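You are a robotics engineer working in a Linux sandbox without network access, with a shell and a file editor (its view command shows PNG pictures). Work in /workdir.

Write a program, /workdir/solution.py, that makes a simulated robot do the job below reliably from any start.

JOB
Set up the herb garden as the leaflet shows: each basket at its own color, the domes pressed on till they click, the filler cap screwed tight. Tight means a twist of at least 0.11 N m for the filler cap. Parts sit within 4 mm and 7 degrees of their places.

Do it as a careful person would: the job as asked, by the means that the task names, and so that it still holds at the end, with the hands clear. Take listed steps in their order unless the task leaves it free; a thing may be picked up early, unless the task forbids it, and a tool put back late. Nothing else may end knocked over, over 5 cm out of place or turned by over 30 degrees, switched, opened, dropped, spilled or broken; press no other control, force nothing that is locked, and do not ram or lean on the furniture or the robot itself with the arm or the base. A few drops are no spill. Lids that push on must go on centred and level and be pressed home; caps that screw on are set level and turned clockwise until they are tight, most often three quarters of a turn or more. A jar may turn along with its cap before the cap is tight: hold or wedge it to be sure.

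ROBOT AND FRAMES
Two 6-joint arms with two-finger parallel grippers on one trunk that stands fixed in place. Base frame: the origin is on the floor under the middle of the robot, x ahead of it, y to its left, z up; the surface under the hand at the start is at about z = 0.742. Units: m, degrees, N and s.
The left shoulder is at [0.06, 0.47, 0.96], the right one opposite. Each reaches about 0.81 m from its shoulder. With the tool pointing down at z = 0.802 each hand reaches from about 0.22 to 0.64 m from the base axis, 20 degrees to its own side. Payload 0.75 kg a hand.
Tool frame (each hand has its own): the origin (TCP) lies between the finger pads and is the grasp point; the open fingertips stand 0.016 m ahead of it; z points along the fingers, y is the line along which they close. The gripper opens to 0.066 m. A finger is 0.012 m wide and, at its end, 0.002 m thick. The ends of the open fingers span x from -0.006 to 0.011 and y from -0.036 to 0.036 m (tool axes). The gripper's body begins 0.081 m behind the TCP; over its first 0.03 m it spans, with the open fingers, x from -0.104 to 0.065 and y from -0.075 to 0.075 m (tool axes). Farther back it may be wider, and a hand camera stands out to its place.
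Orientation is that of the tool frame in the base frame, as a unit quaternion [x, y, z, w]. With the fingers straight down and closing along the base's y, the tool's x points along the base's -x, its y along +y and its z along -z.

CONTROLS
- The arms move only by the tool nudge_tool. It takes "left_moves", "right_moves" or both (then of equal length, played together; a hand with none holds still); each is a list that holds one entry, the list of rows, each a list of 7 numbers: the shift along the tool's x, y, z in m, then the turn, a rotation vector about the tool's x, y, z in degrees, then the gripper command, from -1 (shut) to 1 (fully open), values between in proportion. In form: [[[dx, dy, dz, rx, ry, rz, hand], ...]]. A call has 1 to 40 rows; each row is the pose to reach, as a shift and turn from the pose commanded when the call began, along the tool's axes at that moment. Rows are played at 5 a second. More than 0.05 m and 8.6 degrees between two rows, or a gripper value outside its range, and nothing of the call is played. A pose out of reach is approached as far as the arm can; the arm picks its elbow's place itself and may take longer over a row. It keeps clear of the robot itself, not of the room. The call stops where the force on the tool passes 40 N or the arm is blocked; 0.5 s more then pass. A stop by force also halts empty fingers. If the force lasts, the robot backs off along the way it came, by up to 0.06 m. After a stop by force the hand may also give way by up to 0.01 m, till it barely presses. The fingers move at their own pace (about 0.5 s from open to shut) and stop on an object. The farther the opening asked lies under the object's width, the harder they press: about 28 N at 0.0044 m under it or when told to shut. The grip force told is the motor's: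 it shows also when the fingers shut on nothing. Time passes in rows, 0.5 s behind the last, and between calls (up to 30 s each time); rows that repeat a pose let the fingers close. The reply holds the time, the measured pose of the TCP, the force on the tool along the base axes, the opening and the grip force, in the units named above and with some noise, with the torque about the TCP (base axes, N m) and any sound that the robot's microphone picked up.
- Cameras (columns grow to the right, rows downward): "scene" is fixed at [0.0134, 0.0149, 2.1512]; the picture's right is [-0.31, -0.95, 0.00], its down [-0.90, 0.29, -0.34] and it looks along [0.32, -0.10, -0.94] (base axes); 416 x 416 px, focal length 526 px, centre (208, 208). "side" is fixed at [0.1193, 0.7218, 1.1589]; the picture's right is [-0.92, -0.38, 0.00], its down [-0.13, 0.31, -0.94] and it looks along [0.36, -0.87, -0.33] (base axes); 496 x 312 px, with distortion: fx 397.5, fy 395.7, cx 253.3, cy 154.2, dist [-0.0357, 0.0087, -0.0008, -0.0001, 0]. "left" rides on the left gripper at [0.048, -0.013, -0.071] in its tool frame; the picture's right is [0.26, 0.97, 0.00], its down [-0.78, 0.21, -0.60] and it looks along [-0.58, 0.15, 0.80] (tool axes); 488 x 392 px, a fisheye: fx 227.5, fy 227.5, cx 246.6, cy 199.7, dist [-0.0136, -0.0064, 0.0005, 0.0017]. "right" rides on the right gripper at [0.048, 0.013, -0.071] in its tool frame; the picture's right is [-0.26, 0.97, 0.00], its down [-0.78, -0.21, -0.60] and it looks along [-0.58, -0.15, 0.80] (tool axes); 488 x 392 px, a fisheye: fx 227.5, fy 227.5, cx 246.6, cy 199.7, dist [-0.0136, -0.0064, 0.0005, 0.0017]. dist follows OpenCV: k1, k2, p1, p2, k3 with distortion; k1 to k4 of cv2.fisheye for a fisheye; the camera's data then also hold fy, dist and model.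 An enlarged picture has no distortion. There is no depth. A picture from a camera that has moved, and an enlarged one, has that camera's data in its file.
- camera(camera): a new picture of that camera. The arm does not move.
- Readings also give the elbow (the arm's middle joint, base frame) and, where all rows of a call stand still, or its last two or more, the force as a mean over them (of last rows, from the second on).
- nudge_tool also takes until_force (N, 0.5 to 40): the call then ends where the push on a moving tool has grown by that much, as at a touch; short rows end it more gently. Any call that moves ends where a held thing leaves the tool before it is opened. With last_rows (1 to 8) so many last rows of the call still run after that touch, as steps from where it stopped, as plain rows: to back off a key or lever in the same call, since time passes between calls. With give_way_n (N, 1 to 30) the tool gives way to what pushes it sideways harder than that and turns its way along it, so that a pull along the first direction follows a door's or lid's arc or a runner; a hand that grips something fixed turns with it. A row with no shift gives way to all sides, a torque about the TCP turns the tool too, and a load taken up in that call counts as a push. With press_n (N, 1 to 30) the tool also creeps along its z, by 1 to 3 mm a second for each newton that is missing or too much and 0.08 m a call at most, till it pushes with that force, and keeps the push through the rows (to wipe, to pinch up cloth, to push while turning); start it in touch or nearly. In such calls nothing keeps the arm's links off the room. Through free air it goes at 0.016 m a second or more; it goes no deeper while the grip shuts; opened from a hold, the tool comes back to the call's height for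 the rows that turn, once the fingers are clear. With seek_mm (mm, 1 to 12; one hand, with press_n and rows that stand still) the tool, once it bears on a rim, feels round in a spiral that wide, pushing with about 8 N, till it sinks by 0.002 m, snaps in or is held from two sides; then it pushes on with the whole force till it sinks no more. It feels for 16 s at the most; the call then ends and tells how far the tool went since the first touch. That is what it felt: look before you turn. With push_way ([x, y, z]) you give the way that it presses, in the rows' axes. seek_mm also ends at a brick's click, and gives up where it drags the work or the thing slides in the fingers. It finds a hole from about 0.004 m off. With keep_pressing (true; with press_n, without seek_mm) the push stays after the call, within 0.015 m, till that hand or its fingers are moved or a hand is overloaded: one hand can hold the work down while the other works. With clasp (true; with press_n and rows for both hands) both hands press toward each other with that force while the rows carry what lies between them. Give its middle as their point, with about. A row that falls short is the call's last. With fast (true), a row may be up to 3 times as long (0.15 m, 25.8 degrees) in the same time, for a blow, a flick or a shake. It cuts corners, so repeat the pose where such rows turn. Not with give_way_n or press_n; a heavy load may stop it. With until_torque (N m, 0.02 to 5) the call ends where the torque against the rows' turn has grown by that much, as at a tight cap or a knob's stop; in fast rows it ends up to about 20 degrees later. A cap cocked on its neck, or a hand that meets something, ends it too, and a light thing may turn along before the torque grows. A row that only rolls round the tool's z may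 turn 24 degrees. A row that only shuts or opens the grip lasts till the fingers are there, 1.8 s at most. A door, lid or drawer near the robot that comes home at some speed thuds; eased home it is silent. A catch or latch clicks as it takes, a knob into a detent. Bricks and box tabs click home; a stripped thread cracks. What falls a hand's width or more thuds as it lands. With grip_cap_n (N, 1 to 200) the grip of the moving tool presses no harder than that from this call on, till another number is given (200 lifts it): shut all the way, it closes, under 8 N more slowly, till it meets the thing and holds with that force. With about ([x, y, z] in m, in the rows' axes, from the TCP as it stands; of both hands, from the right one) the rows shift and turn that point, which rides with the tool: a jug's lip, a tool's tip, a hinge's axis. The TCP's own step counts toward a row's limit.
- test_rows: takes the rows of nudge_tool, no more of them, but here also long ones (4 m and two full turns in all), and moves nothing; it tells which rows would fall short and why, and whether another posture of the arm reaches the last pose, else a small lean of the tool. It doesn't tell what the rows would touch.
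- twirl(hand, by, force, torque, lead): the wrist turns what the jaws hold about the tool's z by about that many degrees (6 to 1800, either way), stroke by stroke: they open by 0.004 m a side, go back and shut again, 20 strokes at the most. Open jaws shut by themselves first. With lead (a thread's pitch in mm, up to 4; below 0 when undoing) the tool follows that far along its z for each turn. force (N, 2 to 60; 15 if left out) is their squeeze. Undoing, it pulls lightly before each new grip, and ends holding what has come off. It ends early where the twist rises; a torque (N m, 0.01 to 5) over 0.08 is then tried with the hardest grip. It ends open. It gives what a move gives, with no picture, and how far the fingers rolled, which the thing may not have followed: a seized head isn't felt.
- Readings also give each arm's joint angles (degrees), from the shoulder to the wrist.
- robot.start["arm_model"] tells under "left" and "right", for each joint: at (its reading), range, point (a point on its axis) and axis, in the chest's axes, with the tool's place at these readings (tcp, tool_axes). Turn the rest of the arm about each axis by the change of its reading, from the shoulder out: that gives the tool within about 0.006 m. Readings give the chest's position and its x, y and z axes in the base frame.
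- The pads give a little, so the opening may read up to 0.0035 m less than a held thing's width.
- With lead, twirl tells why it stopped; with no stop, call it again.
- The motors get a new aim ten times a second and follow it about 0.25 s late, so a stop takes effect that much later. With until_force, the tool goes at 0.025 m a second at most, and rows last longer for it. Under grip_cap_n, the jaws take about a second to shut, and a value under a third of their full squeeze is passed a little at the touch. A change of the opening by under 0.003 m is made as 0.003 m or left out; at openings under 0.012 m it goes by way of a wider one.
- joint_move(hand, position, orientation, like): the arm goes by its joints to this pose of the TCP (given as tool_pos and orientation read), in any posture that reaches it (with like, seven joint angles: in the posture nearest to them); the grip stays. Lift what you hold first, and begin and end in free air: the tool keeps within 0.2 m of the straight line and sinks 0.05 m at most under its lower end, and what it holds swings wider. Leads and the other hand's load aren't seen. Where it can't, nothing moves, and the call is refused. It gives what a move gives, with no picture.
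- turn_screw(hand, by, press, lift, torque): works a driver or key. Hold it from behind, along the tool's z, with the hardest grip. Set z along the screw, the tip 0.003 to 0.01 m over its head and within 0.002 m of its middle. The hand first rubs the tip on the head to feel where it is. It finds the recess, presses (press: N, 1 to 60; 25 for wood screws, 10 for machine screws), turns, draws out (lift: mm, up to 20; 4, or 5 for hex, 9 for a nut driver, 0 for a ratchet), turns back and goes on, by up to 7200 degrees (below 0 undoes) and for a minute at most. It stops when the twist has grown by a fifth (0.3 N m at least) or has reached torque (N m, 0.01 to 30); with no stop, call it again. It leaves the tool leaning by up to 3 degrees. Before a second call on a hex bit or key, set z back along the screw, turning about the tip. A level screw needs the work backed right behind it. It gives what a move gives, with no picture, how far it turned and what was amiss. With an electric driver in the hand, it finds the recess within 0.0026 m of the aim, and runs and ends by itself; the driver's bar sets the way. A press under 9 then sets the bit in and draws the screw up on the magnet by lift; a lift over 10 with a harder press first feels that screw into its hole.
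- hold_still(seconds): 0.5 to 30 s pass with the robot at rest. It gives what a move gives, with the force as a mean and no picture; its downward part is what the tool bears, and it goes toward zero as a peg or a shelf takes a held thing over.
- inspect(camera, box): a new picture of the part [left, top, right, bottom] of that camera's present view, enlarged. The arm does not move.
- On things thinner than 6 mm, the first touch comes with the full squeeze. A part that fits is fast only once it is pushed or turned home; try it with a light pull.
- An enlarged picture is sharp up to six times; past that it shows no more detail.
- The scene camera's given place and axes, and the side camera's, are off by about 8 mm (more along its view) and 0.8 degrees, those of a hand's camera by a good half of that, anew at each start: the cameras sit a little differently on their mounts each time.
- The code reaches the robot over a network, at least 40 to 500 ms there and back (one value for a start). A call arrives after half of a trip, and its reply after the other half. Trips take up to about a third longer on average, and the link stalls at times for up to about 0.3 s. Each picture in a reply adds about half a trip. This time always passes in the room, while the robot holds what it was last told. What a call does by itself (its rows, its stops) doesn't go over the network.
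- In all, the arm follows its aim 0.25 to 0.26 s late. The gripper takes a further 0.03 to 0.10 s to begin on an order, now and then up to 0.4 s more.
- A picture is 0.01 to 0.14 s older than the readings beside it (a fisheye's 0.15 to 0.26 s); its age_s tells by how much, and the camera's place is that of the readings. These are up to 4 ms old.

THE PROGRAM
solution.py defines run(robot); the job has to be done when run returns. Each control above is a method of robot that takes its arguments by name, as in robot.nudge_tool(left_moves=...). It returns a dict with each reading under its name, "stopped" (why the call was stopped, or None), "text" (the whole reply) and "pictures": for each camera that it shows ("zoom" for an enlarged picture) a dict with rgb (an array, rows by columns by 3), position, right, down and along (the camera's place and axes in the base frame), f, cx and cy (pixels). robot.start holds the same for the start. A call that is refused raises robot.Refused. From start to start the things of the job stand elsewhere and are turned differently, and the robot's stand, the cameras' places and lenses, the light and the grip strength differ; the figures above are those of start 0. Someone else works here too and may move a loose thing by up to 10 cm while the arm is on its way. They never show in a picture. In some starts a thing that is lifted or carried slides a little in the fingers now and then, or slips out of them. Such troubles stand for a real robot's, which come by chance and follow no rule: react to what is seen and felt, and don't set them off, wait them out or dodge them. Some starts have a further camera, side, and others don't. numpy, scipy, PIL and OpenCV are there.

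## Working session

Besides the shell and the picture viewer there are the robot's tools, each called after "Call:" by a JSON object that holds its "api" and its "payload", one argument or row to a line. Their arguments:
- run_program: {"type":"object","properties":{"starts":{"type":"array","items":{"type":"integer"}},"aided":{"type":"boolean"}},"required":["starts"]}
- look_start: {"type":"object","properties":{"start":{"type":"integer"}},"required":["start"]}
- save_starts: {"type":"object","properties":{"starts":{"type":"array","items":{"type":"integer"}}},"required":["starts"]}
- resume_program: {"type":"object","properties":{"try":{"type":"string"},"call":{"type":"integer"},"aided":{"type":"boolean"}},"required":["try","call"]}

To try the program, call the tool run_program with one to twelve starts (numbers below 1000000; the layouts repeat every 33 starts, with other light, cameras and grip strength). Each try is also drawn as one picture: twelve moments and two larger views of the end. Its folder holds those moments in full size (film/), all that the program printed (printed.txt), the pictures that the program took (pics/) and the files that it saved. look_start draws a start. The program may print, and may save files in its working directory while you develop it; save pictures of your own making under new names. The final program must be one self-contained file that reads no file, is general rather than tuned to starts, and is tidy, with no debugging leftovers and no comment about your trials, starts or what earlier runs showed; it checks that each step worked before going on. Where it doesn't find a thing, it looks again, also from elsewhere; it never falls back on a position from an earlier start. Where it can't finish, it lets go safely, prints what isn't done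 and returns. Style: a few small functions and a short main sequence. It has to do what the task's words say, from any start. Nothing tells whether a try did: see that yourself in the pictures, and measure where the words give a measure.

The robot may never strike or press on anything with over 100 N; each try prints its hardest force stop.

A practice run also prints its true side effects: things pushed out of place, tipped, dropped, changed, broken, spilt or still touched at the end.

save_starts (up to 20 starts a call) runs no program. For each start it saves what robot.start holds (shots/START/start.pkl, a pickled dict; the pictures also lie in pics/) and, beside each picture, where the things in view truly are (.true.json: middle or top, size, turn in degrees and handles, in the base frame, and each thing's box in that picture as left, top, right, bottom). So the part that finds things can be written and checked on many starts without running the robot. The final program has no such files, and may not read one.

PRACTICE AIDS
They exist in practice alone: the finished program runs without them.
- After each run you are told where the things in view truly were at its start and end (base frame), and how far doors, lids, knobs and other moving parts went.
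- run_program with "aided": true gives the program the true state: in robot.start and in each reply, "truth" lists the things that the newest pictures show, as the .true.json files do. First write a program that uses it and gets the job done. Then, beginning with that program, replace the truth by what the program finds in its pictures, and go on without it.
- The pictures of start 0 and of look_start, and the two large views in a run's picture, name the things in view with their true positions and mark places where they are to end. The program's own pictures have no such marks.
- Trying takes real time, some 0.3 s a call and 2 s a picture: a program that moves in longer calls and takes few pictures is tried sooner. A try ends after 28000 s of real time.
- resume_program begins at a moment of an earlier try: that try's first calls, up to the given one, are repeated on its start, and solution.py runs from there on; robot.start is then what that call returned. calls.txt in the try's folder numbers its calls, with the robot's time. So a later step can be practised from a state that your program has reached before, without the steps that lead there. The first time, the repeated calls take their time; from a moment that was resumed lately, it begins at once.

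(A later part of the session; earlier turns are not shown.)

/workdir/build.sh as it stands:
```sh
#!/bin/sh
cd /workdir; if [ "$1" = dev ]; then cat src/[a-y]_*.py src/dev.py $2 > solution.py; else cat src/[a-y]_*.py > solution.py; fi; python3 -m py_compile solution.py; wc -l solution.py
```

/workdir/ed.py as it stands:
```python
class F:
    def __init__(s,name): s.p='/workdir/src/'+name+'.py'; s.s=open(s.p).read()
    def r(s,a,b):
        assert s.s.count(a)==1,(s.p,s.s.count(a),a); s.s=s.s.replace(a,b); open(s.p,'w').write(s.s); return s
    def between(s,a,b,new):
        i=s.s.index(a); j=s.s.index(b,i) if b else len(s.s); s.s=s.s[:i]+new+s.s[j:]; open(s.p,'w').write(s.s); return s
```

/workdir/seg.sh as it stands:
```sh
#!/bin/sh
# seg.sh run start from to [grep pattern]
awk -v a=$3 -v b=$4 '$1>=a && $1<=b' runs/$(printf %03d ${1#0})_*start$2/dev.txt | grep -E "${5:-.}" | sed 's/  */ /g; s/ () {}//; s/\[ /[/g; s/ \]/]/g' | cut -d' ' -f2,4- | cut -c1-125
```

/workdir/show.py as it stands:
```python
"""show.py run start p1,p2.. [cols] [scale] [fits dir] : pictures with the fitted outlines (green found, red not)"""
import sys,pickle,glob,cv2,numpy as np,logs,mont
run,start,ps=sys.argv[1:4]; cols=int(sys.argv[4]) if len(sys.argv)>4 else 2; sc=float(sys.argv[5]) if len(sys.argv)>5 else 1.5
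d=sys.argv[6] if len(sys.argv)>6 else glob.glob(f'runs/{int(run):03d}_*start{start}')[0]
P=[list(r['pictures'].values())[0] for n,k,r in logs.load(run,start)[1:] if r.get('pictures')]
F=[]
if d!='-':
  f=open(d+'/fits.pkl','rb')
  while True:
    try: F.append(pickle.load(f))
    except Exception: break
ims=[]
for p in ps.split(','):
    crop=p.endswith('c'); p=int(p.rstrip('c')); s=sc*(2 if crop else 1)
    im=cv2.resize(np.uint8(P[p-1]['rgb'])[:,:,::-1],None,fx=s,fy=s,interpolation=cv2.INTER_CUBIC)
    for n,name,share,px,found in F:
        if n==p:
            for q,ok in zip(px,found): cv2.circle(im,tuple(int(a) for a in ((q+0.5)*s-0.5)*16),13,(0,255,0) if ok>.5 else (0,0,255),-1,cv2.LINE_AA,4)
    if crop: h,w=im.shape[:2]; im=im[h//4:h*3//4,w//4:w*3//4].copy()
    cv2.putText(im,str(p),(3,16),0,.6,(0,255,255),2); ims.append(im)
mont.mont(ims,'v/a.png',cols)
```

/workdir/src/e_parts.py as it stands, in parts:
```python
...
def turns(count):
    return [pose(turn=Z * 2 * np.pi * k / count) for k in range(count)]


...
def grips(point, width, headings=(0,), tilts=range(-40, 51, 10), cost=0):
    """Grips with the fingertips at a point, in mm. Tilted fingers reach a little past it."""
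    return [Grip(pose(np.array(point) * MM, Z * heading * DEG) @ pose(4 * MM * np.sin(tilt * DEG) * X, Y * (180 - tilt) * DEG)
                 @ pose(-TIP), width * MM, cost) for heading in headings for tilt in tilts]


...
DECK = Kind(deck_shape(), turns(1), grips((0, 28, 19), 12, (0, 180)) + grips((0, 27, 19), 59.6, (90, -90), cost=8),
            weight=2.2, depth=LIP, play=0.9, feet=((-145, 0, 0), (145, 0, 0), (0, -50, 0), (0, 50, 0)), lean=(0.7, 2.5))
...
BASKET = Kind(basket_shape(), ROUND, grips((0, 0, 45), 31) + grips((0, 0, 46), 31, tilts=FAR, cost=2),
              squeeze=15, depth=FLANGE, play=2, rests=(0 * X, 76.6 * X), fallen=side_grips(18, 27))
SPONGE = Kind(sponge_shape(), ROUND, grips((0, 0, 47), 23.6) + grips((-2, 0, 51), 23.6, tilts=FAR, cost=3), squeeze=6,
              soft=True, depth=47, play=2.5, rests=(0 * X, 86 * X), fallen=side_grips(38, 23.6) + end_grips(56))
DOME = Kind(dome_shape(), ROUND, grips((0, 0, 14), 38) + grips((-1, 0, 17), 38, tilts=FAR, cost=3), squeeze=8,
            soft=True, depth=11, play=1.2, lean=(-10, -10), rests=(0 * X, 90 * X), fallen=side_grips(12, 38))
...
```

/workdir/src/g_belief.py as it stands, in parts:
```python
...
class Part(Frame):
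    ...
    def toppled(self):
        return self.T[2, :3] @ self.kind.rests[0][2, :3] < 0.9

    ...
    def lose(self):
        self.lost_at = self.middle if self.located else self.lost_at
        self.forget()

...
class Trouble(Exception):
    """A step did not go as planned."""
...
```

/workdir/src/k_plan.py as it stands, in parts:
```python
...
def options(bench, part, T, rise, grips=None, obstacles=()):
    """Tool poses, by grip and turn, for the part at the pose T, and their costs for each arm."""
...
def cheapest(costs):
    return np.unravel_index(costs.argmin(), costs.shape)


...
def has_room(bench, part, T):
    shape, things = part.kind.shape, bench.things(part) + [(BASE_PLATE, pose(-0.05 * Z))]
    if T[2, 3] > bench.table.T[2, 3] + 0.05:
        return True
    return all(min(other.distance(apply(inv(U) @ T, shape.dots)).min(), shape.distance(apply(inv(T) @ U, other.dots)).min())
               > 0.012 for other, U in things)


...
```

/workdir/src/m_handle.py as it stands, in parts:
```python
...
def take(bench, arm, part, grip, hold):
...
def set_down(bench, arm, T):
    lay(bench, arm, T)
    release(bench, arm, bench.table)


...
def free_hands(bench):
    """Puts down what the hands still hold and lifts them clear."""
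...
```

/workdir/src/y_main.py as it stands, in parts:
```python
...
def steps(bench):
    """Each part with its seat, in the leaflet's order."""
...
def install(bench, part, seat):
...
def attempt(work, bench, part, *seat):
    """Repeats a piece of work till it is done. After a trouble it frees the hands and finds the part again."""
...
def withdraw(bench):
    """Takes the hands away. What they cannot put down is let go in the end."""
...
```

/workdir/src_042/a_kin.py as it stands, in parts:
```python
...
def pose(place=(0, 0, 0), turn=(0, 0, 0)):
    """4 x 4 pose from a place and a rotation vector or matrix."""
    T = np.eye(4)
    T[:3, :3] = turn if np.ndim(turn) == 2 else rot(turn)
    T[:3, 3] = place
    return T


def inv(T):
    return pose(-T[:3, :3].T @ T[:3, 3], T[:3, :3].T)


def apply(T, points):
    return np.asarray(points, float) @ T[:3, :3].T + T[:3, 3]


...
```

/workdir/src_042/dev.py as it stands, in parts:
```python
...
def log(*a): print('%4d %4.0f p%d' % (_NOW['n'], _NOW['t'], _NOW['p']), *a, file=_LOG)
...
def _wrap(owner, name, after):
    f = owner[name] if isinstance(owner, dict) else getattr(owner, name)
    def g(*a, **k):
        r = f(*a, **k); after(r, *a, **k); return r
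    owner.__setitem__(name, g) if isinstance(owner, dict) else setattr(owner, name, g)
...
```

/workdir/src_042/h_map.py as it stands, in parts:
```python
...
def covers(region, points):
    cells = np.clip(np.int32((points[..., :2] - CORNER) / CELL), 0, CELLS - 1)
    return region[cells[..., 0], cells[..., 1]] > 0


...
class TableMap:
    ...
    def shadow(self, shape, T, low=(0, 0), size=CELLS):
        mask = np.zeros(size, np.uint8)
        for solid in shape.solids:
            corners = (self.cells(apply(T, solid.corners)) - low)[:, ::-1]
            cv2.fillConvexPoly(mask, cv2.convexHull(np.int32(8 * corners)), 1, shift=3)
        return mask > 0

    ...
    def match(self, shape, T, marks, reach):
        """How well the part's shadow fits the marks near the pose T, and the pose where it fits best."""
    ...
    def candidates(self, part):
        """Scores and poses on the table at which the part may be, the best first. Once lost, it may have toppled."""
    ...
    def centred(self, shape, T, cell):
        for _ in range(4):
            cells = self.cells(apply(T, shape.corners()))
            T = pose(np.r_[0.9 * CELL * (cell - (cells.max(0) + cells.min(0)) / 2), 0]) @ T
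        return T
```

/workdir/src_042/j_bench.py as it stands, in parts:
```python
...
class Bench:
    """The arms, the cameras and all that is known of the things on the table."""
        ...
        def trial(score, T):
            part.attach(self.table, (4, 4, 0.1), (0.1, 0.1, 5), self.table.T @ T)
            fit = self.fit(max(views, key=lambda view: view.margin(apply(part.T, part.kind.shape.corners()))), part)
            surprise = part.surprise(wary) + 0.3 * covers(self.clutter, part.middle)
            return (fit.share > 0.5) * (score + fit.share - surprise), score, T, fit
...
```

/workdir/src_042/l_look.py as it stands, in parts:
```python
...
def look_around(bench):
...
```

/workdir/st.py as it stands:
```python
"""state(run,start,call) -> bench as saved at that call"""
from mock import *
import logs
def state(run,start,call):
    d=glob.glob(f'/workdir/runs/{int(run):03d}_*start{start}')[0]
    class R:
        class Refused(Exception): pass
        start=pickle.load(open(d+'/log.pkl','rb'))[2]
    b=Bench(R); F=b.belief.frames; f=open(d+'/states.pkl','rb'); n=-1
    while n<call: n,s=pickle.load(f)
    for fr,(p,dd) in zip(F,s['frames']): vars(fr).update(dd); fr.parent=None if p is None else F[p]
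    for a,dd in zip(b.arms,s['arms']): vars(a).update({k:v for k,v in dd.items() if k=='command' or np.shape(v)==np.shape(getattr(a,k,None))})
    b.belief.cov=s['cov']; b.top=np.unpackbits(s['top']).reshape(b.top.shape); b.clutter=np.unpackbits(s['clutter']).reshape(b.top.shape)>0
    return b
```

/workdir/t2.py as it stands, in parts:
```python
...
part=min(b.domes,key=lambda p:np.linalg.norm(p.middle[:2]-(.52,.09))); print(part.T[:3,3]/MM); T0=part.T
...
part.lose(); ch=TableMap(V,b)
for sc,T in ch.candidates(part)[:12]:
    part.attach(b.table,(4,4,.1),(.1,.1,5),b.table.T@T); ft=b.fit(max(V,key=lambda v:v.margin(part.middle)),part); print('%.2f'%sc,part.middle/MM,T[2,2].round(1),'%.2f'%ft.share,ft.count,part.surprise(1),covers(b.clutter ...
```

View /workdir/v/a.png

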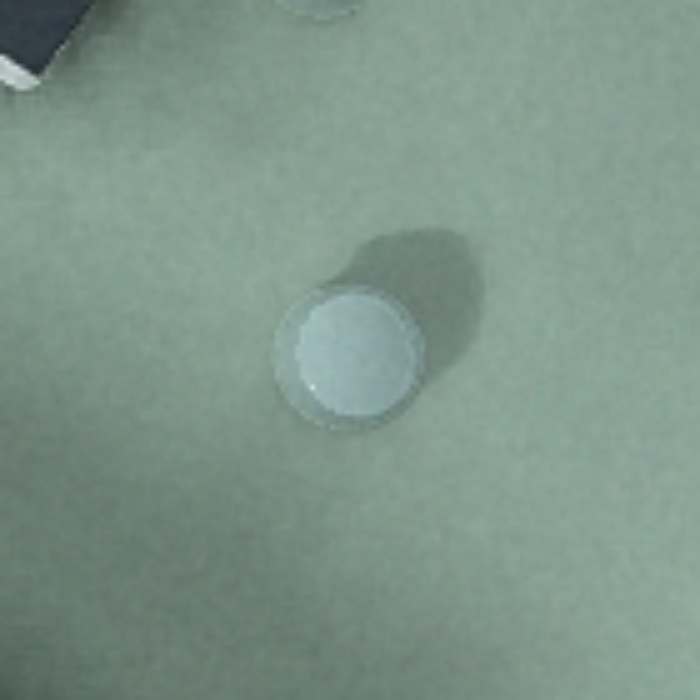

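```bash
cd /workdir && python3 - <<'E'
from ed import F
F('h_map').r('''    def candidates(self, part):
        """Scores and poses on the table at which the part may be, the best first. Once lost, it may have toppled."""
''','''    def candidates(self, part, rest):
        """Scores and poses on the table at which the part may be if it rests this way, the best first."""
''').between("        shape, rests, found =","        return sorted(",'''        shape, found = part.kind.shape, []
        area = self.shadow(shape, pose((0.45, 0, 0)) @ part.kind.rests[0]).sum()
        for stat, middle in zip(stats[1:], middles[1:]):
            if 0.25 * area < stat[4] < 10 * area:
                reach = int(max(stat[2:4]) / 3 + 4)
                tries = [self.match(shape, self.centred(shape, T, middle[::-1]), marks, reach)
                         for T in part.kind.headings(rest, 48)]
                for i, (score, T) in enumerate(tries):
                    if score >= max(0.15, tries[i - 1][0], tries[(i + 1) % len(tries)][0]):
                        found.append(self.match(shape, T, marks, reach))
''')
F('e_parts').r('''

ROUND, FAR =''','''
    def headings(self, rest, count):
        """Such a pose in so many headings, as far as they differ."""
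        return [T @ rest for T in turns(1 if self.round and rest[2, 2] > 0.9 else count)]


ROUND, FAR =''')
F('k_plan').r("""    poses = [T @ rest for T in turns(1 if part.kind.round and rest[2, 2] > 0.9 else 16)]
""","").r("(places[:, None] @ poses)","(places[:, None] @ part.kind.headings(rest, 16))")
F('j_bench').r("""            trials = [trial(*candidate) for candidate in chart.candidates(part)[:6]]
""","""            rests = part.kind.rests[:1 if part.lost_at is None else None]
            trials = [trial(*candidate) for candidate in sum((chart.candidates(part, rest)[:6] for rest in rests), [])]
""").r("A wary search takes only what shows plainly.","A wary search takes only what shows plainly. A part that was lost may have toppled.")
E
sed -i 's/ch.candidates(part)\[:12\]/sum((ch.candidates(part,r)[:3] for r in part.kind.rests),[])/' t2.py; python3 t2.py; cat x3.py | head -40
```

```text
[524.44  87.25 733.55]
direct 0.9140048751076142 104
0.71 [522.18  87.77 749.3 ] 1.0 0.90 104 0.10232445194712221 False
0.76 [524.42  86.6  752.65] 0.0 0.68 88 0.19340495565368176 False
0.76 [524.67  86.81 752.65] 0.0 0.67 89 0.19338006229640073 False
0.75 [524.97  87.17 752.65] 0.0 0.56 71 0.1933863594504141 False

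import glob as _glob
def _which(robot):
    for d in sorted(_glob.glob('/workdir/runs/021_start5[4589]')):
        for l in open(d + '/dev.txt'):
            w = l.split()
            if 'STEP' in l and abs(float(open(d + '/calls.txt').readlines()[int(w[0]) - 1].split()[1]) - robot.start['t']) < 0.06: return d, int(w[0]), w[4]

def _swoop(kind, way, lean, marks):
    foot, tilt = kind.feet.mean(0), cross(Z, way * np.r_[lean, 0] * DEG)
    return np.array([pose(foot + along * MM * way + max(kind.depth + height * MM, -MM) * Z, share * tilt) @ pose(-foot) for along, height, share in marks])

def _try(bench, arm, seat, name, way, lean, marks, apart, off):
    kind = arm.load.kind
    poses = seat.T @ pose(off * MM) @ _swoop(kind, way, lean, marks)
    if not can_hold(bench, arm, poses):
        log('SKIP', name, way); return
    cost = strain(arm, poses @ inv(arm.load.local)).max()
    for _ in range(2):
        b = lower(bench, arm, poses[:1])[0]
        if b < 1.2 * MM: break
    before, tank = arm.load.local.copy(), bench.tank.T
    if apart:
        for T in poses[1:] @ inv(arm.load.local): arm.line(T, push=0)
    else: arm.line(*poses[1:] @ inv(arm.load.local), push=0)
    watch(bench, arm)
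    a = misfit(arm.load, poses[-1])[1]
    log('TRY', name, 'IN' if a < 2.7 * MM else 'no', way[:2].round(), off[:2].round(1), 'b %.1f a %.1f' % (b / MM, a / MM), 'turn %.0f' % (np.linalg.norm(rotvec(inv(before) @ arm.load.local)) / DEG), 'strain %.1f' % cost,
        'tank %.1f' % (np.linalg.norm((tank - bench.tank.T)[:3, 3]) / MM), (twist(inv(seat.T) @ arm.load.T) / _U6).round(1))
    arm.rise(14 * MM - a); watch(bench, arm)

_M0 = ((-2, 7, 1), (-2, 1.5, 1), (1.5, -0.5, 1), (1.5, -3, 0.5), (0, -6, 0))
_M1 = ((-2.5, 8, 1), (-2.5, 1.2, 1), (3, 0, 1), (3, -3, 0.5), (0, -6, 0))
_M2 = ((-2.5, 8, 1), (-2.5, 2, 1), (2.5, 1.5, 1), (2.5, -1, 0.6), (1, -3, 0.2), (0, -5, 0))
_V = dict(lamp=[('A', (-6, -8), _M0, 0), ('B', (-6, -8), _M1, 1), ('D', (-9, -12), _M2, 1)],
          post=[('A', (7, 9), _M0, 0), ('B', (7, 9), _M1, 1), ('D', (9, 12), _M2, 1)],
          pump=[('B', (4, 5), _M1, 1), ('C', (6, 8), _M1, 1), ('D', (6, 8), _M2, 1)],
          deck=[('A', (.7, 2.5), _M0, 0), ('B', (.7, 2.5), _M0, 1), ('C', (1, 3), _M1, 1)])
def _run(robot):
    d, call, name = _which(robot); print(d, call, name)
```

```bash
cd /workdir && cat > x5.py <<'E'

def _topple(bench, part, rng):
    tools, taking = options(bench, part, part.T, 0.03)
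    for k in range(400):
        T = pose(np.r_[part.T[:2, 3] + rng.normal(0, .02 + k * .0004, 2), bench.table.T[2, 3]], Z * rng.uniform(0, 7)) @ part.kind.rests[rng.integers(1, len(part.kind.rests))]
        if not covers(cv2.erode(bench.top, np.ones((41, 41))), apply(T, part.kind.middle)) or not has_room(bench, part, T): continue
        total = taking + options(bench, part, T, 0.03)[1].min(2)[..., None]
        if total.min() < 30: break
    else: return
    a, g, k = cheapest(total); arm = bench.arms[a]
    log('TOPPLE', part.name, apply(T, part.kind.middle), T[:3, 2])
    try:
        take(bench, arm, part, part.grips[g], inv(part.T) @ tools[g, k]); set_down(bench, arm, T)
    except Trouble as t: print('topple', t)
    part.tried = []
_first = {}
def _inst(bench, part, seat):
    if part not in _first:
        _first[part] = 1
        if part is not bench.deck:
            _topple(bench, part, np.random.default_rng(int(abs(part.T[0, 3]) * 1e6))); free_hands(bench); part.lose(); raise Trouble('laid down')
    return install(bench, part, seat)
_wrap(globals(), 'find_again', lambda r, b, part, *a: log('AXIS', part.T[:3, 2]))
def _run(robot):
    bench = Bench(robot); look_around(bench); count = {}
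    for part, seat in steps(bench):
        count[part.kind] = count.get(part.kind, 0) + 1
        if count[part.kind] > 1: continue
        if part.kind is BASKET: first = part
        if part.kind in (SPONGE, DOME): seat.holder = first
        try: attempt(_inst, bench, part, seat)
        except Trouble as t:
            print('Stopped', t)
            if part.kind in (DECK, BASKET): break
            withdraw(bench)
    withdraw(bench)
E
./build.sh dev x5.py
```

```text
2195 solution.py
```

Call:
{"api": "run_program", "payload": {
  "starts": [107,110,113,114,92,99]
}}

```text
start 107: the program ran to its end; ended at 568 s after 303 calls; force stops 1, the hardest at 40 N; side effects: none; picture: runs/046_start107/film.png
truly, at the start (base frame, m): herb garden tank middle [0.545, 0.011, 0.782], turned 76.0 degrees; garden pump middle [0.304, -0.404, 0.772], turned 30.0 degrees; herb garden deck middle [0.382, 0.367, 0.765], turned -88.0 degrees; green pod basket middle [0.38, -0.074, 0.774], turned 165.0 degrees; peat sponge middle [0.707, 0.249, 0.777], turned -79.0 degrees; yellow pod basket middle [0.311, 0.071, 0.774], turned -83.0 degrees; peat sponge middle [0.411, -0.133, 0.777], turned 44.0 degrees; blue pod basket middle [0.354, -0.208, 0.774], turned -141.0 degrees; peat sponge middle [0.385, 0.073, 0.777], turned 147.0 degrees; purple pod basket middle [0.306, -0.105, 0.774], turned 24.0 degrees; peat sponge middle [0.372, 0.135, 0.777], turned -100.0 degrees; orange pod basket middle [0.284, -0.015, 0.774], turned -89.0 degrees; peat sponge middle [0.465, -0.382, 0.777], turned -174.0 degrees; lamp post middle [0.344, -0.343, 0.757], turned -97.0 degrees; grow lamp middle [0.581, -0.305, 0.765], turned -97.0 degrees; filler cap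 middle [0.485, -0.22, 0.758], turned -178.0 degrees
truly, at the end (base frame, m): herb garden tank middle [0.496, -0.011, 0.782], turned 66.0 degrees; garden pump middle [0.247, -0.235, 0.772], turned -55.0 degrees; herb garden deck middle [0.496, -0.045, 0.831], turned 96.0 degrees; green pod basket middle [0.38, -0.074, 0.774], turned 165.0 degrees; peat sponge middle [0.707, 0.249, 0.777], turned -79.0 degrees; yellow pod basket middle [0.311, 0.071, 0.774], turned -83.0 degrees; peat sponge middle [0.425, -0.164, 0.76], turned 78.0 degrees; blue pod basket middle [0.354, -0.208, 0.774], turned -141.0 degrees; peat sponge middle [0.385, 0.073, 0.777], turned 147.0 degrees; purple pod basket middle [0.297, -0.097, 0.774], turned 24.0 degrees; peat sponge middle [0.372, 0.135, 0.777], turned -100.0 degrees; orange pod basket middle [0.284, -0.015, 0.774], turned -89.0 degrees; peat sponge middle [0.465, -0.382, 0.777], turned -174.0 degrees; lamp post middle [0.344, -0.343, 0.757], turned -97.0 degrees; grow lamp middle [0.581, -0.305, 0.765], turned -97.0 degrees; filler cap middle [0.485, -0.22, 0.758], turned -178.0 degrees
pump: laid down
pump: stopped in row 5 (right hand): the force on the tool passed its limit at 40 N (the readings are from after the stop); the commanded pose is now the measured one
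pump: something is in the way
pump: something is in the way
pump: something is in the way
pump: something is in the way
pump: something is in the way
pump: something is in the way
pump: something is in the way
pump: something is in the way
pump: something is in the way
pump: something is in the way
Stopped the pump could not be fitted
withdrawing: something is in the way
withdrawing: something is in the way
withdrawing: something is in the way
deck: something is in the way
deck: something is in the way
deck: something is in the way
deck: something is in the way
deck: the tank does not show
deck: the tank does not show
deck: the tank does not show
deck: the tank does not show
deck: the tank does not show
deck: the tank does not show
deck: the tank does not show
Stopped the deck could not be fitted

start 110: the program ran to its end; ended at 2682 s after 2085 calls; force stops 0; side effects: none; picture: runs/046_start110/film.png
truly, at the start (base frame, m): herb garden tank middle [0.548, 0.122, 0.768], turned -79.0 degrees; garden pump middle [0.388, -0.085, 0.758], turned -74.0 degrees; herb garden deck middle [0.276, 0.302, 0.751], turned -86.0 degrees; green pod basket middle [0.387, -0.25, 0.76], turned -78.0 degrees; peat sponge middle [0.445, -0.097, 0.763], turned -144.0 degrees; yellow pod basket middle [0.299, 0.083, 0.76], turned -139.0 degrees; peat sponge middle [0.379, 0.066, 0.763], turned -106.0 degrees; blue pod basket middle [0.387, -0.16, 0.76], turned -96.0 degrees; peat sponge middle [0.525, -0.068, 0.763], turned 164.0 degrees; purple pod basket middle [0.311, -0.116, 0.76], turned -116.0 degrees; peat sponge middle [0.584, -0.079, 0.763], turned 146.0 degrees; orange pod basket middle [0.31, 0.016, 0.76], turned -76.0 degrees; peat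 sponge middle [0.33, -0.191, 0.763], turned 131.0 degrees; lamp post middle [0.383, -0.36, 0.743], turned -57.0 degrees; grow lamp middle [0.647, -0.284, 0.751], turned 162.0 degrees; filler cap middle [0.499, -0.154, 0.744], turned 95.0 degrees
truly, at the end (base frame, m): herb garden tank middle [0.548, 0.122, 0.768], turned -79.0 degrees; garden pump middle [0.546, 0.194, 0.764], turned 101.0 degrees; herb garden deck middle [0.537, 0.119, 0.811], turned -79.0 degrees; green pod basket middle [0.504, 0.228, 0.795], turned 98.0 degrees; peat sponge middle [0.483, -0.102, 0.747], turned 86.0 degrees; yellow pod basket middle [0.299, 0.083, 0.76], turned -139.0 degrees; peat sponge middle [0.504, 0.227, 0.801], turned -92.0 degrees; blue pod basket middle [0.387, -0.16, 0.76], turned -96.0 degrees; peat sponge middle [0.525, -0.068, 0.763], turned 164.0 degrees; purple pod basket middle [0.311, -0.116, 0.76], turned -116.0 degrees; peat sponge middle [0.584, -0.079, 0.763], turned 146.0 degrees; orange pod basket middle [0.31, 0.016, 0.76], turned -76.0 degrees; peat sponge middle [0.33, -0.191, 0.763], turned 131.0 degrees; lamp post middle [0.6, 0.133, 0.845], turned -79.0 degrees; grow lamp middle [0.553, 0.124, 0.912], turned -79.0 degrees; filler cap middle [0.342, 0.123, 0.744], turned 88.0 degrees
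pump: laid down
filler cap: laid down
filler cap: it does not go in
filler cap: it does not go in
filler cap: it does not go in
filler cap: it does not go in
filler cap: it does not go in
filler cap: it does not go in
filler cap: it is not between the fingers
filler cap: it does not go in
filler cap: it does not go in
filler cap: it does not go in
Stopped the filler cap could not be fitted
green basket: laid down
sponge: laid down
dome: laid down
post: laid down
lamp: low >= high

start 113: the program ran to its end; ended at 1110 s after 663 calls; force stops 0; side effects: none; picture: runs/046_start113/film.png
truly, at the start (base frame, m): herb garden tank middle [0.445, -0.124, 0.776], turned 78.0 degrees; garden pump middle [0.264, -0.569, 0.766], turned 163.0 degrees; herb garden deck middle [0.304, 0.131, 0.758], turned 88.0 degrees; green pod basket middle [0.275, -0.336, 0.768], turned 109.0 degrees; peat sponge middle [0.321, -0.151, 0.771], turned 90.0 degrees; yellow pod basket middle [0.249, -0.082, 0.768], turned 16.0 degrees; peat sponge middle [0.275, -0.196, 0.771], turned -155.0 degrees; blue pod basket middle [0.344, -0.421, 0.768], turned 178.0 degrees; peat sponge middle [0.418, -0.353, 0.771], turned 11.0 degrees; purple pod basket middle [0.211, -0.263, 0.768], turned -101.0 degrees; peat sponge middle [0.213, -0.334, 0.771], turned -123.0 degrees; orange pod basket middle [0.2, -0.15, 0.768], turned -120.0 degrees; peat sponge middle [0.466, -0.345, 0.771], turned -28.0 degrees; lamp post middle [0.288, -0.479, 0.751], turned -93.0 degrees; grow lamp middle [0.56, -0.532, 0.759], turned -122.0 degrees; filler cap middle [0.43, -0.417, 0.751], turned 22.0 degrees
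truly, at the end (base frame, m): herb garden tank middle [0.447, -0.125, 0.776], turned 77.0 degrees; garden pump middle [0.42, -0.19, 0.772], turned 76.0 degrees; herb garden deck middle [0.459, -0.128, 0.818], turned 77.0 degrees; green pod basket middle [0.444, -0.241, 0.803], turned 110.0 degrees; peat sponge middle [0.444, -0.241, 0.809], turned -91.0 degrees; yellow pod basket middle [0.249, -0.082, 0.768], turned 16.0 degrees; peat sponge middle [0.275, -0.196, 0.771], turned -155.0 degrees; blue pod basket middle [0.344, -0.421, 0.768], turned 178.0 degrees; peat sponge middle [0.418, -0.353, 0.771], turned 11.0 degrees; purple pod basket middle [0.211, -0.263, 0.768], turned -101.0 degrees; peat sponge middle [0.213, -0.334, 0.771], turned -123.0 degrees; orange pod basket middle [0.2, -0.15, 0.768], turned -120.0 degrees; peat sponge middle [0.466, -0.345, 0.771], turned -28.0 degrees; lamp post middle [0.395, -0.112, 0.853], turned -103.0 degrees; grow lamp middle [0.442, -0.124, 0.92], turned 77.0 degrees; filler cap middle [0.449, -0.024, 0.823], turned 30.0 degrees
pump: laid down
filler cap: laid down
green basket: laid down
sponge: laid down
dome: laid down
dome: it is not where it was
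dome: it is not where it was
post: laid down
lamp: low >= high

start 114: the program ran to its end; ended at 2095 s after 1141 calls; force stops 12, the hardest at 263 N; side effects: none; picture: runs/046_start114/film.png
truly, at the start (base frame, m): herb garden tank middle [0.489, 0.073, 0.776], turned -77.0 degrees; garden pump middle [0.472, -0.149, 0.766], turned 99.0 degrees; herb garden deck middle [0.265, 0.295, 0.758], turned -79.0 degrees; green pod basket middle [0.327, -0.168, 0.768], turned -127.0 degrees; peat sponge middle [0.367, 0.096, 0.771], turned -35.0 degrees; yellow pod basket middle [0.367, 0.013, 0.768], turned 177.0 degrees; peat sponge middle [0.529, 0.265, 0.771], turned -66.0 degrees; blue pod basket middle [0.43, -0.232, 0.768], turned -152.0 degrees; peat sponge middle [0.417, -0.093, 0.771], turned 150.0 degrees; purple pod basket middle [0.319, -0.091, 0.768], turned -80.0 degrees; peat sponge middle [0.633, -0.006, 0.771], turned -118.0 degrees; orange pod basket middle [0.298, 0.071, 0.768], turned -108.0 degrees; peat sponge middle [0.489, -0.367, 0.771], turned 167.0 degrees; lamp post middle [0.425, -0.332, 0.751], turned -78.0 degrees; grow lamp middle [0.628, -0.201, 0.758], turned -82.0 degrees; filler cap middle [0.515, -0.214, 0.751], turned 49.0 degrees
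truly, at the end (base frame, m): herb garden tank middle [0.485, 0.072, 0.776], turned -77.0 degrees; garden pump middle [0.479, 0.142, 0.772], turned 104.0 degrees; herb garden deck middle [0.473, 0.068, 0.818], turned -77.0 degrees; green pod basket middle [0.436, 0.175, 0.803], turned 74.0 degrees; peat sponge middle [0.367, 0.096, 0.771], turned -35.0 degrees; yellow pod basket middle [0.368, 0.014, 0.768], turned 176.0 degrees; peat sponge middle [0.458, 0.397, 0.754], turned -20.0 degrees; blue pod basket middle [0.43, -0.232, 0.768], turned -152.0 degrees; peat sponge middle [0.417, -0.093, 0.771], turned 150.0 degrees; purple pod basket middle [0.319, -0.091, 0.768], turned -80.0 degrees; peat sponge middle [0.633, -0.006, 0.771], turned -118.0 degrees; orange pod basket middle [0.296, 0.072, 0.768], turned -108.0 degrees; peat sponge middle [0.489, -0.367, 0.771], turned 167.0 degrees; lamp post middle [0.336, 0.439, 0.751], turned 88.0 degrees; grow lamp middle [0.628, -0.201, 0.758], turned -82.0 degrees; filler cap middle [0.528, -0.022, 0.822], turned -48.0 degrees
me: stopped in row 6 (left hand): the force on the tool passed its limit at 54 N (the readings are from after the stop); the commanded pose is now the measured one
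dome: stopped in row 6 (left hand): the force on the tool passed its limit at 54 N (the readings are from after the stop); the commanded pose is now the measured one
dome: stopped in row 6 (left hand): the force on the tool passed its limit at 59 N (the readings are from after the stop); the commanded pose is now the measured one
dome: stopped in row 7 (left hand): the force on the tool passed its limit at 52 N (the readings are from after the stop); the commanded pose is now the measured one
dome: stopped in row 6 (left hand): the force on the tool passed its limit at 54 N (the readings are from after the stop); the commanded pose is now the measured one
Stopped the dome could not be fitted
withdrawing: stopped in row 7 (left hand): the force on the tool passed its limit at 54 N (the readings are from after the stop); the commanded pose is now the measured one
withdrawing: stopped in row 7 (left hand): the force on the tool passed its limit at 54 N (the readings are from after the stop); the commanded pose is now the measured one
post: laid down
post: it has shifted too far in the fingers
post: it has shifted too far in the fingers
post: it has shifted too far in the fingers
post: it has shifted too far in the fingers
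post: it has shifted too far in the fingers
post: it has shifted too far in the fingers
post: it has shifted too far in the fingers
post: it has shifted too far in the fingers
post: it has shifted too far in the fingers
post: stopped in row 5 (left hand): the force on the tool passed its limit at 263 N (the readings are from after the stop); the commanded pose is now the measured one
Stopped the post could not be fitted
withdrawing: there is no free way
withdrawing: there is no free way
lamp: low >= high
lamp: no grip reaches both the part and its place
lamp: no grip reaches both the part and its place
lamp: no grip reaches both the part and its place
lamp: no grip reaches both the part and its place
lamp: no grip reaches both the part and its place
lamp: no grip reaches both the part and its place
lamp: no grip reaches both the part and its place
lamp: no grip reaches both the part and its place
lamp: no grip reaches both the part and its place
lamp: no grip reaches both the part and its place
lamp: no grip reaches both the part and its place
Stopped the lamp could not be fitted

start 92: the program ran to its end; ended at 2268 s after 1346 calls; force stops 0; side effects: none; picture: runs/046_start92/film.png
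truly, at the start (base frame, m): herb garden tank middle [0.45, -0.072, 0.778], turned -80.0 degrees; garden pump middle [0.495, -0.262, 0.768], turned 20.0 degrees; herb garden deck middle [0.24, 0.14, 0.761], turned -78.0 degrees; green pod basket middle [0.278, -0.288, 0.77], turned -77.0 degrees; peat sponge middle [0.549, 0.131, 0.773], turned -68.0 degrees; yellow pod basket middle [0.287, -0.067, 0.77], turned -61.0 degrees; peat sponge middle [0.469, 0.139, 0.773], turned -47.0 degrees; blue pod basket middle [0.387, -0.384, 0.77], turned 99.0 degrees; peat sponge middle [0.561, 0.015, 0.773], turned -159.0 degrees; purple pod basket middle [0.363, -0.202, 0.77], turned -85.0 degrees; peat sponge middle [0.309, -0.422, 0.773], turned -99.0 degrees; orange pod basket middle [0.271, -0.227, 0.77], turned -76.0 degrees; peat sponge middle [0.401, -0.286, 0.773], turned -49.0 degrees; lamp post middle [0.387, -0.501, 0.753], turned -92.0 degrees; grow lamp middle [0.671, -0.414, 0.761], turned -148.0 degrees; filler cap middle [0.475, -0.376, 0.754], turned -83.0 degrees
truly, at the end (base frame, m): herb garden tank middle [0.449, -0.073, 0.778], turned -80.0 degrees; garden pump middle [0.448, -0.002, 0.774], turned -80.0 degrees; herb garden deck middle [0.438, -0.076, 0.821], turned -80.0 degrees; green pod basket middle [0.406, 0.035, 0.805], turned 52.0 degrees; peat sponge middle [0.549, 0.131, 0.773], turned -68.0 degrees; yellow pod basket middle [0.287, -0.067, 0.77], turned -61.0 degrees; peat sponge middle [0.406, 0.035, 0.811], turned 58.0 degrees; blue pod basket middle [0.387, -0.384, 0.77], turned 99.0 degrees; peat sponge middle [0.561, 0.015, 0.773], turned -159.0 degrees; purple pod basket middle [0.363, -0.202, 0.77], turned -85.0 degrees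; peat sponge middle [0.309, -0.422, 0.773], turned -99.0 degrees; orange pod basket middle [0.271, -0.227, 0.77], turned -76.0 degrees; peat sponge middle [0.435, -0.275, 0.757], turned -70.0 degrees; lamp post middle [0.502, -0.063, 0.856], turned -80.0 degrees; grow lamp middle [0.455, -0.072, 0.923], turned -80.0 degrees; filler cap middle [0.487, -0.168, 0.825], turned 17.0 degrees
pump: laid down
pump: it does not show in the hand
filler cap: laid down
green basket: laid down
sponge: laid down
dome: laid down
dome: stopped in row 5 (left hand): the held thing left the tool; the commanded pose is now the measured one
dome: it is not where it was
dome: it is not between the fingers
dome: it does not show in its place
dome: it is not where it was
dome: it is not where it was
dome: it is not where it was
dome: it is not where it was
dome: it is not where it was
dome: it is not where it was
dome: it is not where it was
Stopped the dome could not be fitted
post: laid down
lamp: low >= high
lamp: it is not where it was

start 99: the program ran to its end; ended at 2753 s after 1181 calls; force stops 10, the hardest at 54 N; side effects: hg lamp is still touched; picture: runs/046_start99/film.png
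truly, at the start (base frame, m): herb garden tank middle [0.5, -0.164, 0.782], turned -95.0 degrees; garden pump middle [0.311, -0.258, 0.772], turned -159.0 degrees; herb garden deck middle [0.38, 0.162, 0.764], turned -94.0 degrees; green pod basket middle [0.219, -0.346, 0.774], turned -82.0 degrees; peat sponge middle [0.336, -0.202, 0.777], turned -164.0 degrees; yellow pod basket middle [0.257, -0.078, 0.774], turned -111.0 degrees; peat sponge middle [0.32, -0.147, 0.777], turned -79.0 degrees; blue pod basket middle [0.312, -0.342, 0.774], turned 9.0 degrees; peat sponge middle [0.389, -0.341, 0.777], turned 112.0 degrees; purple pod basket middle [0.237, -0.226, 0.774], turned -102.0 degrees; peat sponge middle [0.281, -0.576, 0.777], turned 72.0 degrees; orange pod basket middle [0.264, -0.156, 0.774], turned -14.0 degrees; peat sponge middle [0.612, -0.411, 0.777], turned 19.0 degrees; lamp post middle [0.306, -0.472, 0.757], turned -102.0 degrees; grow lamp middle [0.494, -0.518, 0.764], turned 79.0 degrees; filler cap middle [0.371, -0.416, 0.757], turned 23.0 degrees
truly, at the end (base frame, m): herb garden tank middle [0.488, -0.17, 0.782], turned -99.0 degrees; garden pump middle [0.51, -0.103, 0.778], turned 81.0 degrees; herb garden deck middle [0.475, -0.169, 0.824], turned -99.0 degrees; green pod basket middle [0.479, -0.055, 0.809], turned 117.0 degrees; peat sponge middle [0.335, -0.238, 0.76], turned -180.0 degrees; yellow pod basket middle [0.251, -0.074, 0.774], turned -103.0 degrees; peat sponge middle [0.478, -0.055, 0.815], turned -74.0 degrees; blue pod basket middle [0.312, -0.342, 0.774], turned 9.0 degrees; peat sponge middle [0.285, -0.097, 0.76], turned -162.0 degrees; purple pod basket middle [0.237, -0.226, 0.774], turned -102.0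 degrees; peat sponge middle [0.281, -0.576, 0.777], turned 72.0 degrees; orange pod basket middle [0.264, -0.156, 0.774], turned -14.0 degrees; peat sponge middle [0.612, -0.411, 0.777], turned 19.0 degrees; lamp post middle [0.316, -0.1, 0.757], turned 23.0 degrees; grow lamp middle [0.336, -0.195, 1.101], turned -165.0 degrees; filler cap middle [0.492, -0.273, 0.828], turned 49.0 degrees
e is now the measured one
dome: stopped in row 7 (right hand): the force on the tool passed its limit at 45 N (the readings are from after the stop); the commanded pose is now the measured one
dome: stopped in row 7 (right hand): the force on the tool passed its limit at 44 N (the readings are from after the stop); the commanded pose is now the measured one
dome: stopped in row 6 (right hand): the force on the tool passed its limit at 40 N (the readings are from after the stop); the commanded pose is now the measured one
dome: stopped in row 7 (right hand): the force on the tool passed its limit at 40 N (the readings are from after the stop); the commanded pose is now the measured one
dome: stopped in row 7 (right hand): the force on the tool passed its limit at 46 N (the readings are from after the stop); the commanded pose is now the measured one
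dome: stopped in row 7 (right hand): the force on the tool passed its limit at 47 N (the readings are from after the stop); the commanded pose is now the measured one
Stopped the dome could not be fitted
withdrawing: stopped in row 7 (right hand): the force on the tool passed its limit at 46 N (the readings are from after the stop); the commanded pose is now the measured one
withdrawing: stopped in row 7 (right hand): the force on the tool passed its limit at 54 N (the readings are from after the stop); the commanded pose is now the measured one
post: laid down
post: it has shifted too far in the fingers
post: it has shifted too far in the fingers
post: it has shifted too far in the fingers
post: it has shifted too far in the fingers
post: there is no free way
post: it has shifted too far in the fingers
post: it has shifted too far in the fingers
post: it has shifted too far in the fingers
post: it has shifted too far in the fingers
post: it has shifted too far in the fingers
Stopped the post could not be fitted
lamp: low >= high
lamp: there is no free way
lamp: there is no free way
lamp: something is in the way
lamp: there is no free way
lamp: there is no free way
lamp: there is no free way
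lamp: there is no free way
lamp: there is no free way
lamp: there is no free way
lamp: there is no free way
lamp: there is no free way
Stopped the lamp could not be fitted
withdrawing: it is out of reach
withdrawing: it is out of reach
withdrawing: it is out of reach
withdrawing: it is out of reach
withdrawing: it is out of reach
withdrawing: it is out of reach
withdrawing: it is out of reach
withdrawing: it is out of reach
```

```bash
cd /workdir; f() { grep -E "TOPPLE|PLAN|TROUBLE|FOUND|AXIS|PLACED" runs/046_start$1/dev.txt | sed -E 's/ +/ /g; s/\(the read.*//' | cut -c1-130; }; f 107 | head -14; echo; f 114 | head -70
```

```text
 37 84 p19 TOPPLE pump [ 0.37 -0.4 0.76] [ 0.66 -0.75 0. ]
 53 115 p24 TROUBLE laid down
 71 138 p37 FOUND pump table [ 0.37 -0.4 0.76] [ 0. 1. -0.]
 71 138 p37 AXIS [ 0.67 -0.75 -0. ]
 71 138 p37 PLAN pump [ 0.35 -0.38] right tilt 50 width 0.04 stop None
 166 284 p84 TROUBLE stopped in row 5 (right hand): the force on the tool passed its limit at 40 N 
 171 297 p84 TROUBLE something is in the way
 176 305 p84 TROUBLE something is in the way
 181 314 p84 TROUBLE something is in the way
 186 322 p84 TROUBLE something is in the way
 191 330 p84 TROUBLE something is in the way
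 196 339 p84 TROUBLE something is in the way
 201 347 p84 TROUBLE something is in the way
 206 355 p84 TROUBLE something is in the way

 35 87 p17 TOPPLE pump [ 0.49 -0.15 0.76] [ 0.91 -0.4 0. ]
 55 122 p24 TROUBLE laid down
 69 141 p34 FOUND pump table [ 0.49 -0.15 0.76] [-1. 0. 0.]
 69 141 p34 AXIS [ 0.92 -0.4 0. ]
 69 141 p34 PLAN pump [ 0.47 -0.14] right tilt 0 width 0.03 stop [ 0.29 -0.03]
 87 198 p41 PLAN pump [ 0.29 -0.03] left tilt -41 width 0.03 stop [0.34 0.37]
 102 259 p46 PLAN pump [0.34 0.37] left tilt -0 width 0.04 stop None
 124 297 p54 PLACED pump [ 0.1 0.9 -0.2 -0.1 0.3 0. ]
 124 297 p54 PLAN deck [0.26 0.29] left tilt 10 width 0.012 stop None
 157 344 p70 PLACED deck [-0.7 -0.4 -0.6 -0. 0.1 -0.1]
 157 344 p70 TOPPLE filler cap [ 0.51 -0.25 0.76] [-0.13 0.99 0. ]
 178 385 p77 TROUBLE laid down
 192 402 p87 FOUND filler cap table [ 0.51 -0.25 0.76] [-0. 1. 0.]
 192 402 p87 AXIS [-0.22 0.98 0. ]
 192 402 p87 PLAN filler cap [ 0.51 -0.26] right tilt 50 width 0.033 stop None
 291 617 p107 PLACED filler cap [ 0.1 0.5 -5.7 0.7 3. -0.4]
 294 623 p109 TOPPLE green basket [ 0.33 -0.19 0.76] [-0.06 -0.97 0.23]
 310 653 p114 TROUBLE laid down
 324 670 p124 FOUND green basket table [ 0.34 -0.2 0.76] [0. 0.97 0.23]
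 324 670 p124 AXIS [-0.01 -0.97 0.23]
 324 670 p124 PLAN green basket [ 0.34 -0.17] right tilt -47 width 0.031 stop [0.26 0.15]
 340 706 p130 PLAN green basket [0.26 0.15] left tilt -0 width 0.031 stop None
 360 742 p138 PLACED green basket [-0.9 -0.6 0.3 -0. 0. -0.1]
 360 742 p138 TOPPLE sponge [0.54 0.3 0.75] [0.45 0.89 0.07]
 376 776 p143 TROUBLE laid down
 392 798 p154 FOUND sponge table [0.55 0.3 0.75] [-0. 1. 0.07]
 392 798 p154 AXIS [0.46 0.89 0.07]
 392 798 p154 PLAN sponge [0.53 0.27] left tilt -46 width 0.023600000000000003 stop None
 415 842 p164 PLACED sponge [-0.2 -0.5 -0.6 -0.3 0.2 0.4]
 415 842 p164 TOPPLE dome [0.36 0.51 0.76] [-0.92 -0.38 0. ]
 431 873 p169 TROUBLE laid down
 445 888 p179 FOUND dome table [0.37 0.52 0.76] [0. 0. 1.]
 445 888 p179 AXIS [-0. -0. 1.]
 445 888 p179 PLAN dome [0.37 0.52] left tilt 0 width 0.038 stop None
 450 896 p181 TROUBLE it is not between the fingers
 464 910 p191 FOUND dome table [0.37 0.52 0.76] [0. 0. 1.]
 464 910 p191 AXIS [-0. -0. 1.]
 464 910 p191 PLAN dome [0.37 0.52] left tilt -10 width 0.038 stop None
 483 940 p199 TROUBLE stopped in row 5 (left hand): the held thing left the tool; the commanded pose is now the measured one
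 527 1014 p222 FOUND dome table [0.19 0.18 0.76] [0. 0. 1.]
 527 1014 p222 AXIS [-0. -0. 1.]
 527 1014 p222 PLAN dome [0.19 0.18] left tilt -30 width 0.038 stop None
 594 1108 p253 TROUBLE stopped in row 5 (left hand): the force on the tool passed its limit at 45 N 
 597 1115 p253 TROUBLE stopped in row 14 (left hand): the force on the tool passed its limit at 40 N 
 603 1123 p255 TROUBLE stopped in row 6 (left hand): the force on the tool passed its limit at 53 N 
 609 1131 p257 TROUBLE stopped in row 6 (left hand): the force on the tool passed its limit at 56 N 
 615 1139 p259 TROUBLE stopped in row 6 (left hand): the force on the tool passed its limit at 54 N 
 621 1147 p261 TROUBLE stopped in row 6 (left hand): the force on the tool passed its limit at 54 N 
 627 1155 p263 TROUBLE stopped in row 6 (left hand): the force on the tool passed its limit at 59 N 
 633 1163 p265 TROUBLE stopped in row 7 (left hand): the force on the tool passed its limit at 52 N 
 639 1171 p267 TROUBLE stopped in row 6 (left hand): the force on the tool passed its limit at 54 N 
 639 1171 p267 TROUBLE the dome could not be fitted
 645 1180 p269 TROUBLE stopped in row 7 (left hand): the force on the tool passed its limit at 54 N 
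 651 1188 p271 TROUBLE stopped in row 7 (left hand): the force on the tool passed its limit at 54 N 
 659 1213 p271 TROUBLE laid down
 668 1213 p280 FOUND post table [ 0.42 -0.33 0.75] [0. 1. 0.]
 668 1213 p280 AXIS [0.98 0.21 0. ]
 668 1213 p280 PLAN post [ 0.42 -0.33] right tilt 0 width 0.022 stop [ 0.34 -0.03]
 682 1248 p285 PLAN post [ 0.34 -0.03] left tilt 22 width 0.022 stop None
 700 1292 p294 TROUBLE it has shifted too far in the fingers
 722 1329 p306 FOUND post table [0.49 0.35 0.75] [-0. 1. 0.]
 722 1329 p306 AXIS [0. 1. 0.]
 722 1329 p306 PLAN post [0.49 0.35] left tilt 30 width 0.022 stop None
 739 1368 p315 TROUBLE it has shifted too far in the fingers
 763 1418 p327 FOUND post table [0.49 0.35 0.75] [ 0. 1. -0.]
 763 1418 p327 AXIS [-0. -1. -0.]
 763 1418 p327 PLAN post [0.49 0.35] left tilt 20 width 0.022 stop None
 781 1468 p336 TROUBLE it has shifted too far in the fingers
 804 1516 p348 FOUND post table [0.49 0.35 0.75] [ 0. 1. -0.]
 804 1516 p348 AXIS [-0. -1. -0.]
```

```bash
cd /workdir && ./seg.sh 046 107 71 176 "LOWER|TROUBLE|travel|grip|fit right pump" | cut -c1-140 | awk 'NR<16 || NR>62'; ./seg.sh 046 107 160 176 "line|travel|TROU" | cut -c1-150; sed -n 164,176p runs/046_start107/calls.txt; python3 shw.py 3 1.3 46:107:40,42,45,46,83,84
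```

```text
71 p37 fit right pump 0.92 90 m 0.92 [1.8 -0.2 0.1 0.1 -3.1 -0.]
72 p37 travel right [0.37 -0.41 0.82] miss [4.1 -0.81 0.71] q [-7. 33. 105. 30. 82. -153.]
73 p38 fit right pump 0.89 73 m 1.40 [0.1 -0. -0.7 -0. -0.1 -0.]
76 p39 fit right pump 0.74 86 m 1.07 [0.1 -0.1 -0.1 -0.2 -0.1 0.]
77 p39 grip (0, 28) w 39.3 24.6
79 p40 fit right pump 0.68 78 m 1.02 [-0.1 -0.2 -0.7 -0.9 0.1 -0.2]
80 p40 travel right [0.51 -0.05 0.82] miss [-2.41 -1.57 -2.26] q [55. 52. 62. -44. 56. -89.]
81 p41 fit right pump 0.93 80 m 1.43 [-0.1 0.3 1. 0.2 -0.3 0.3]
83 p42 fit right pump 0.94 81 m 1.47 [0. 0.1 0.3 0.1 -0.1 -0.1]
83 p42 LOWER 16 beside 8.4 above 28.5 [3. -10.4 27.5 -6.1 -2.8 1.8] ()
85 p43 fit right pump 0.98 80 m 1.51 [0. 0. 0.1 0. -0. -0.]
85 p43 LOWER 16 beside 8.4 above 28.6 [3.1 -10.4 27.6 -6.2 -2.9 1.9] ()
87 p44 fit right pump 0.93 81 m 1.47 [0. 0. 0. -0. -0. -0.]
87 p44 LOWER 16 beside 8.6 above 28.7 [3.3 -10.4 27.6 -6. -3.2 1.8] ()
92 p45 fit right pump 0.96 81 m 1.49 [0. -0.2 -0.2 -0.2 0. 0.1]
160 p80 line right miss [4.03 0.17 10.77] [-2.62 -0.51 3.11] F [-0.7, -11.9, 31.2] w 39.3 (None,)
163 p82 line right miss [4.29 0.19 10.93] [-2.66 -0.72 3.15] F [0.3, -11.7, 34.4] w 39.3 (None,)
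166 p84 TROUBLE stopped in row 5 (right hand): the force on the tool passed its limit at 40 N (the readings are from after th
171 p84 TROUBLE something is in the way
176 p84 TROUBLE something is in the way
164 281.4 s camera
165 282.1 s inspect
166 283.8 s nudge_tool
167 285.8 s nudge_tool
168 286.7 s joint_move
169 288.8 s nudge_tool
170 289.8 s joint_move
171 296.7 s nudge_tool
172 298.5 s nudge_tool
173 299.5 s joint_move
174 301.9 s nudge_tool
175 302.9 s joint_move
176 305.3 s nudge_tool
```

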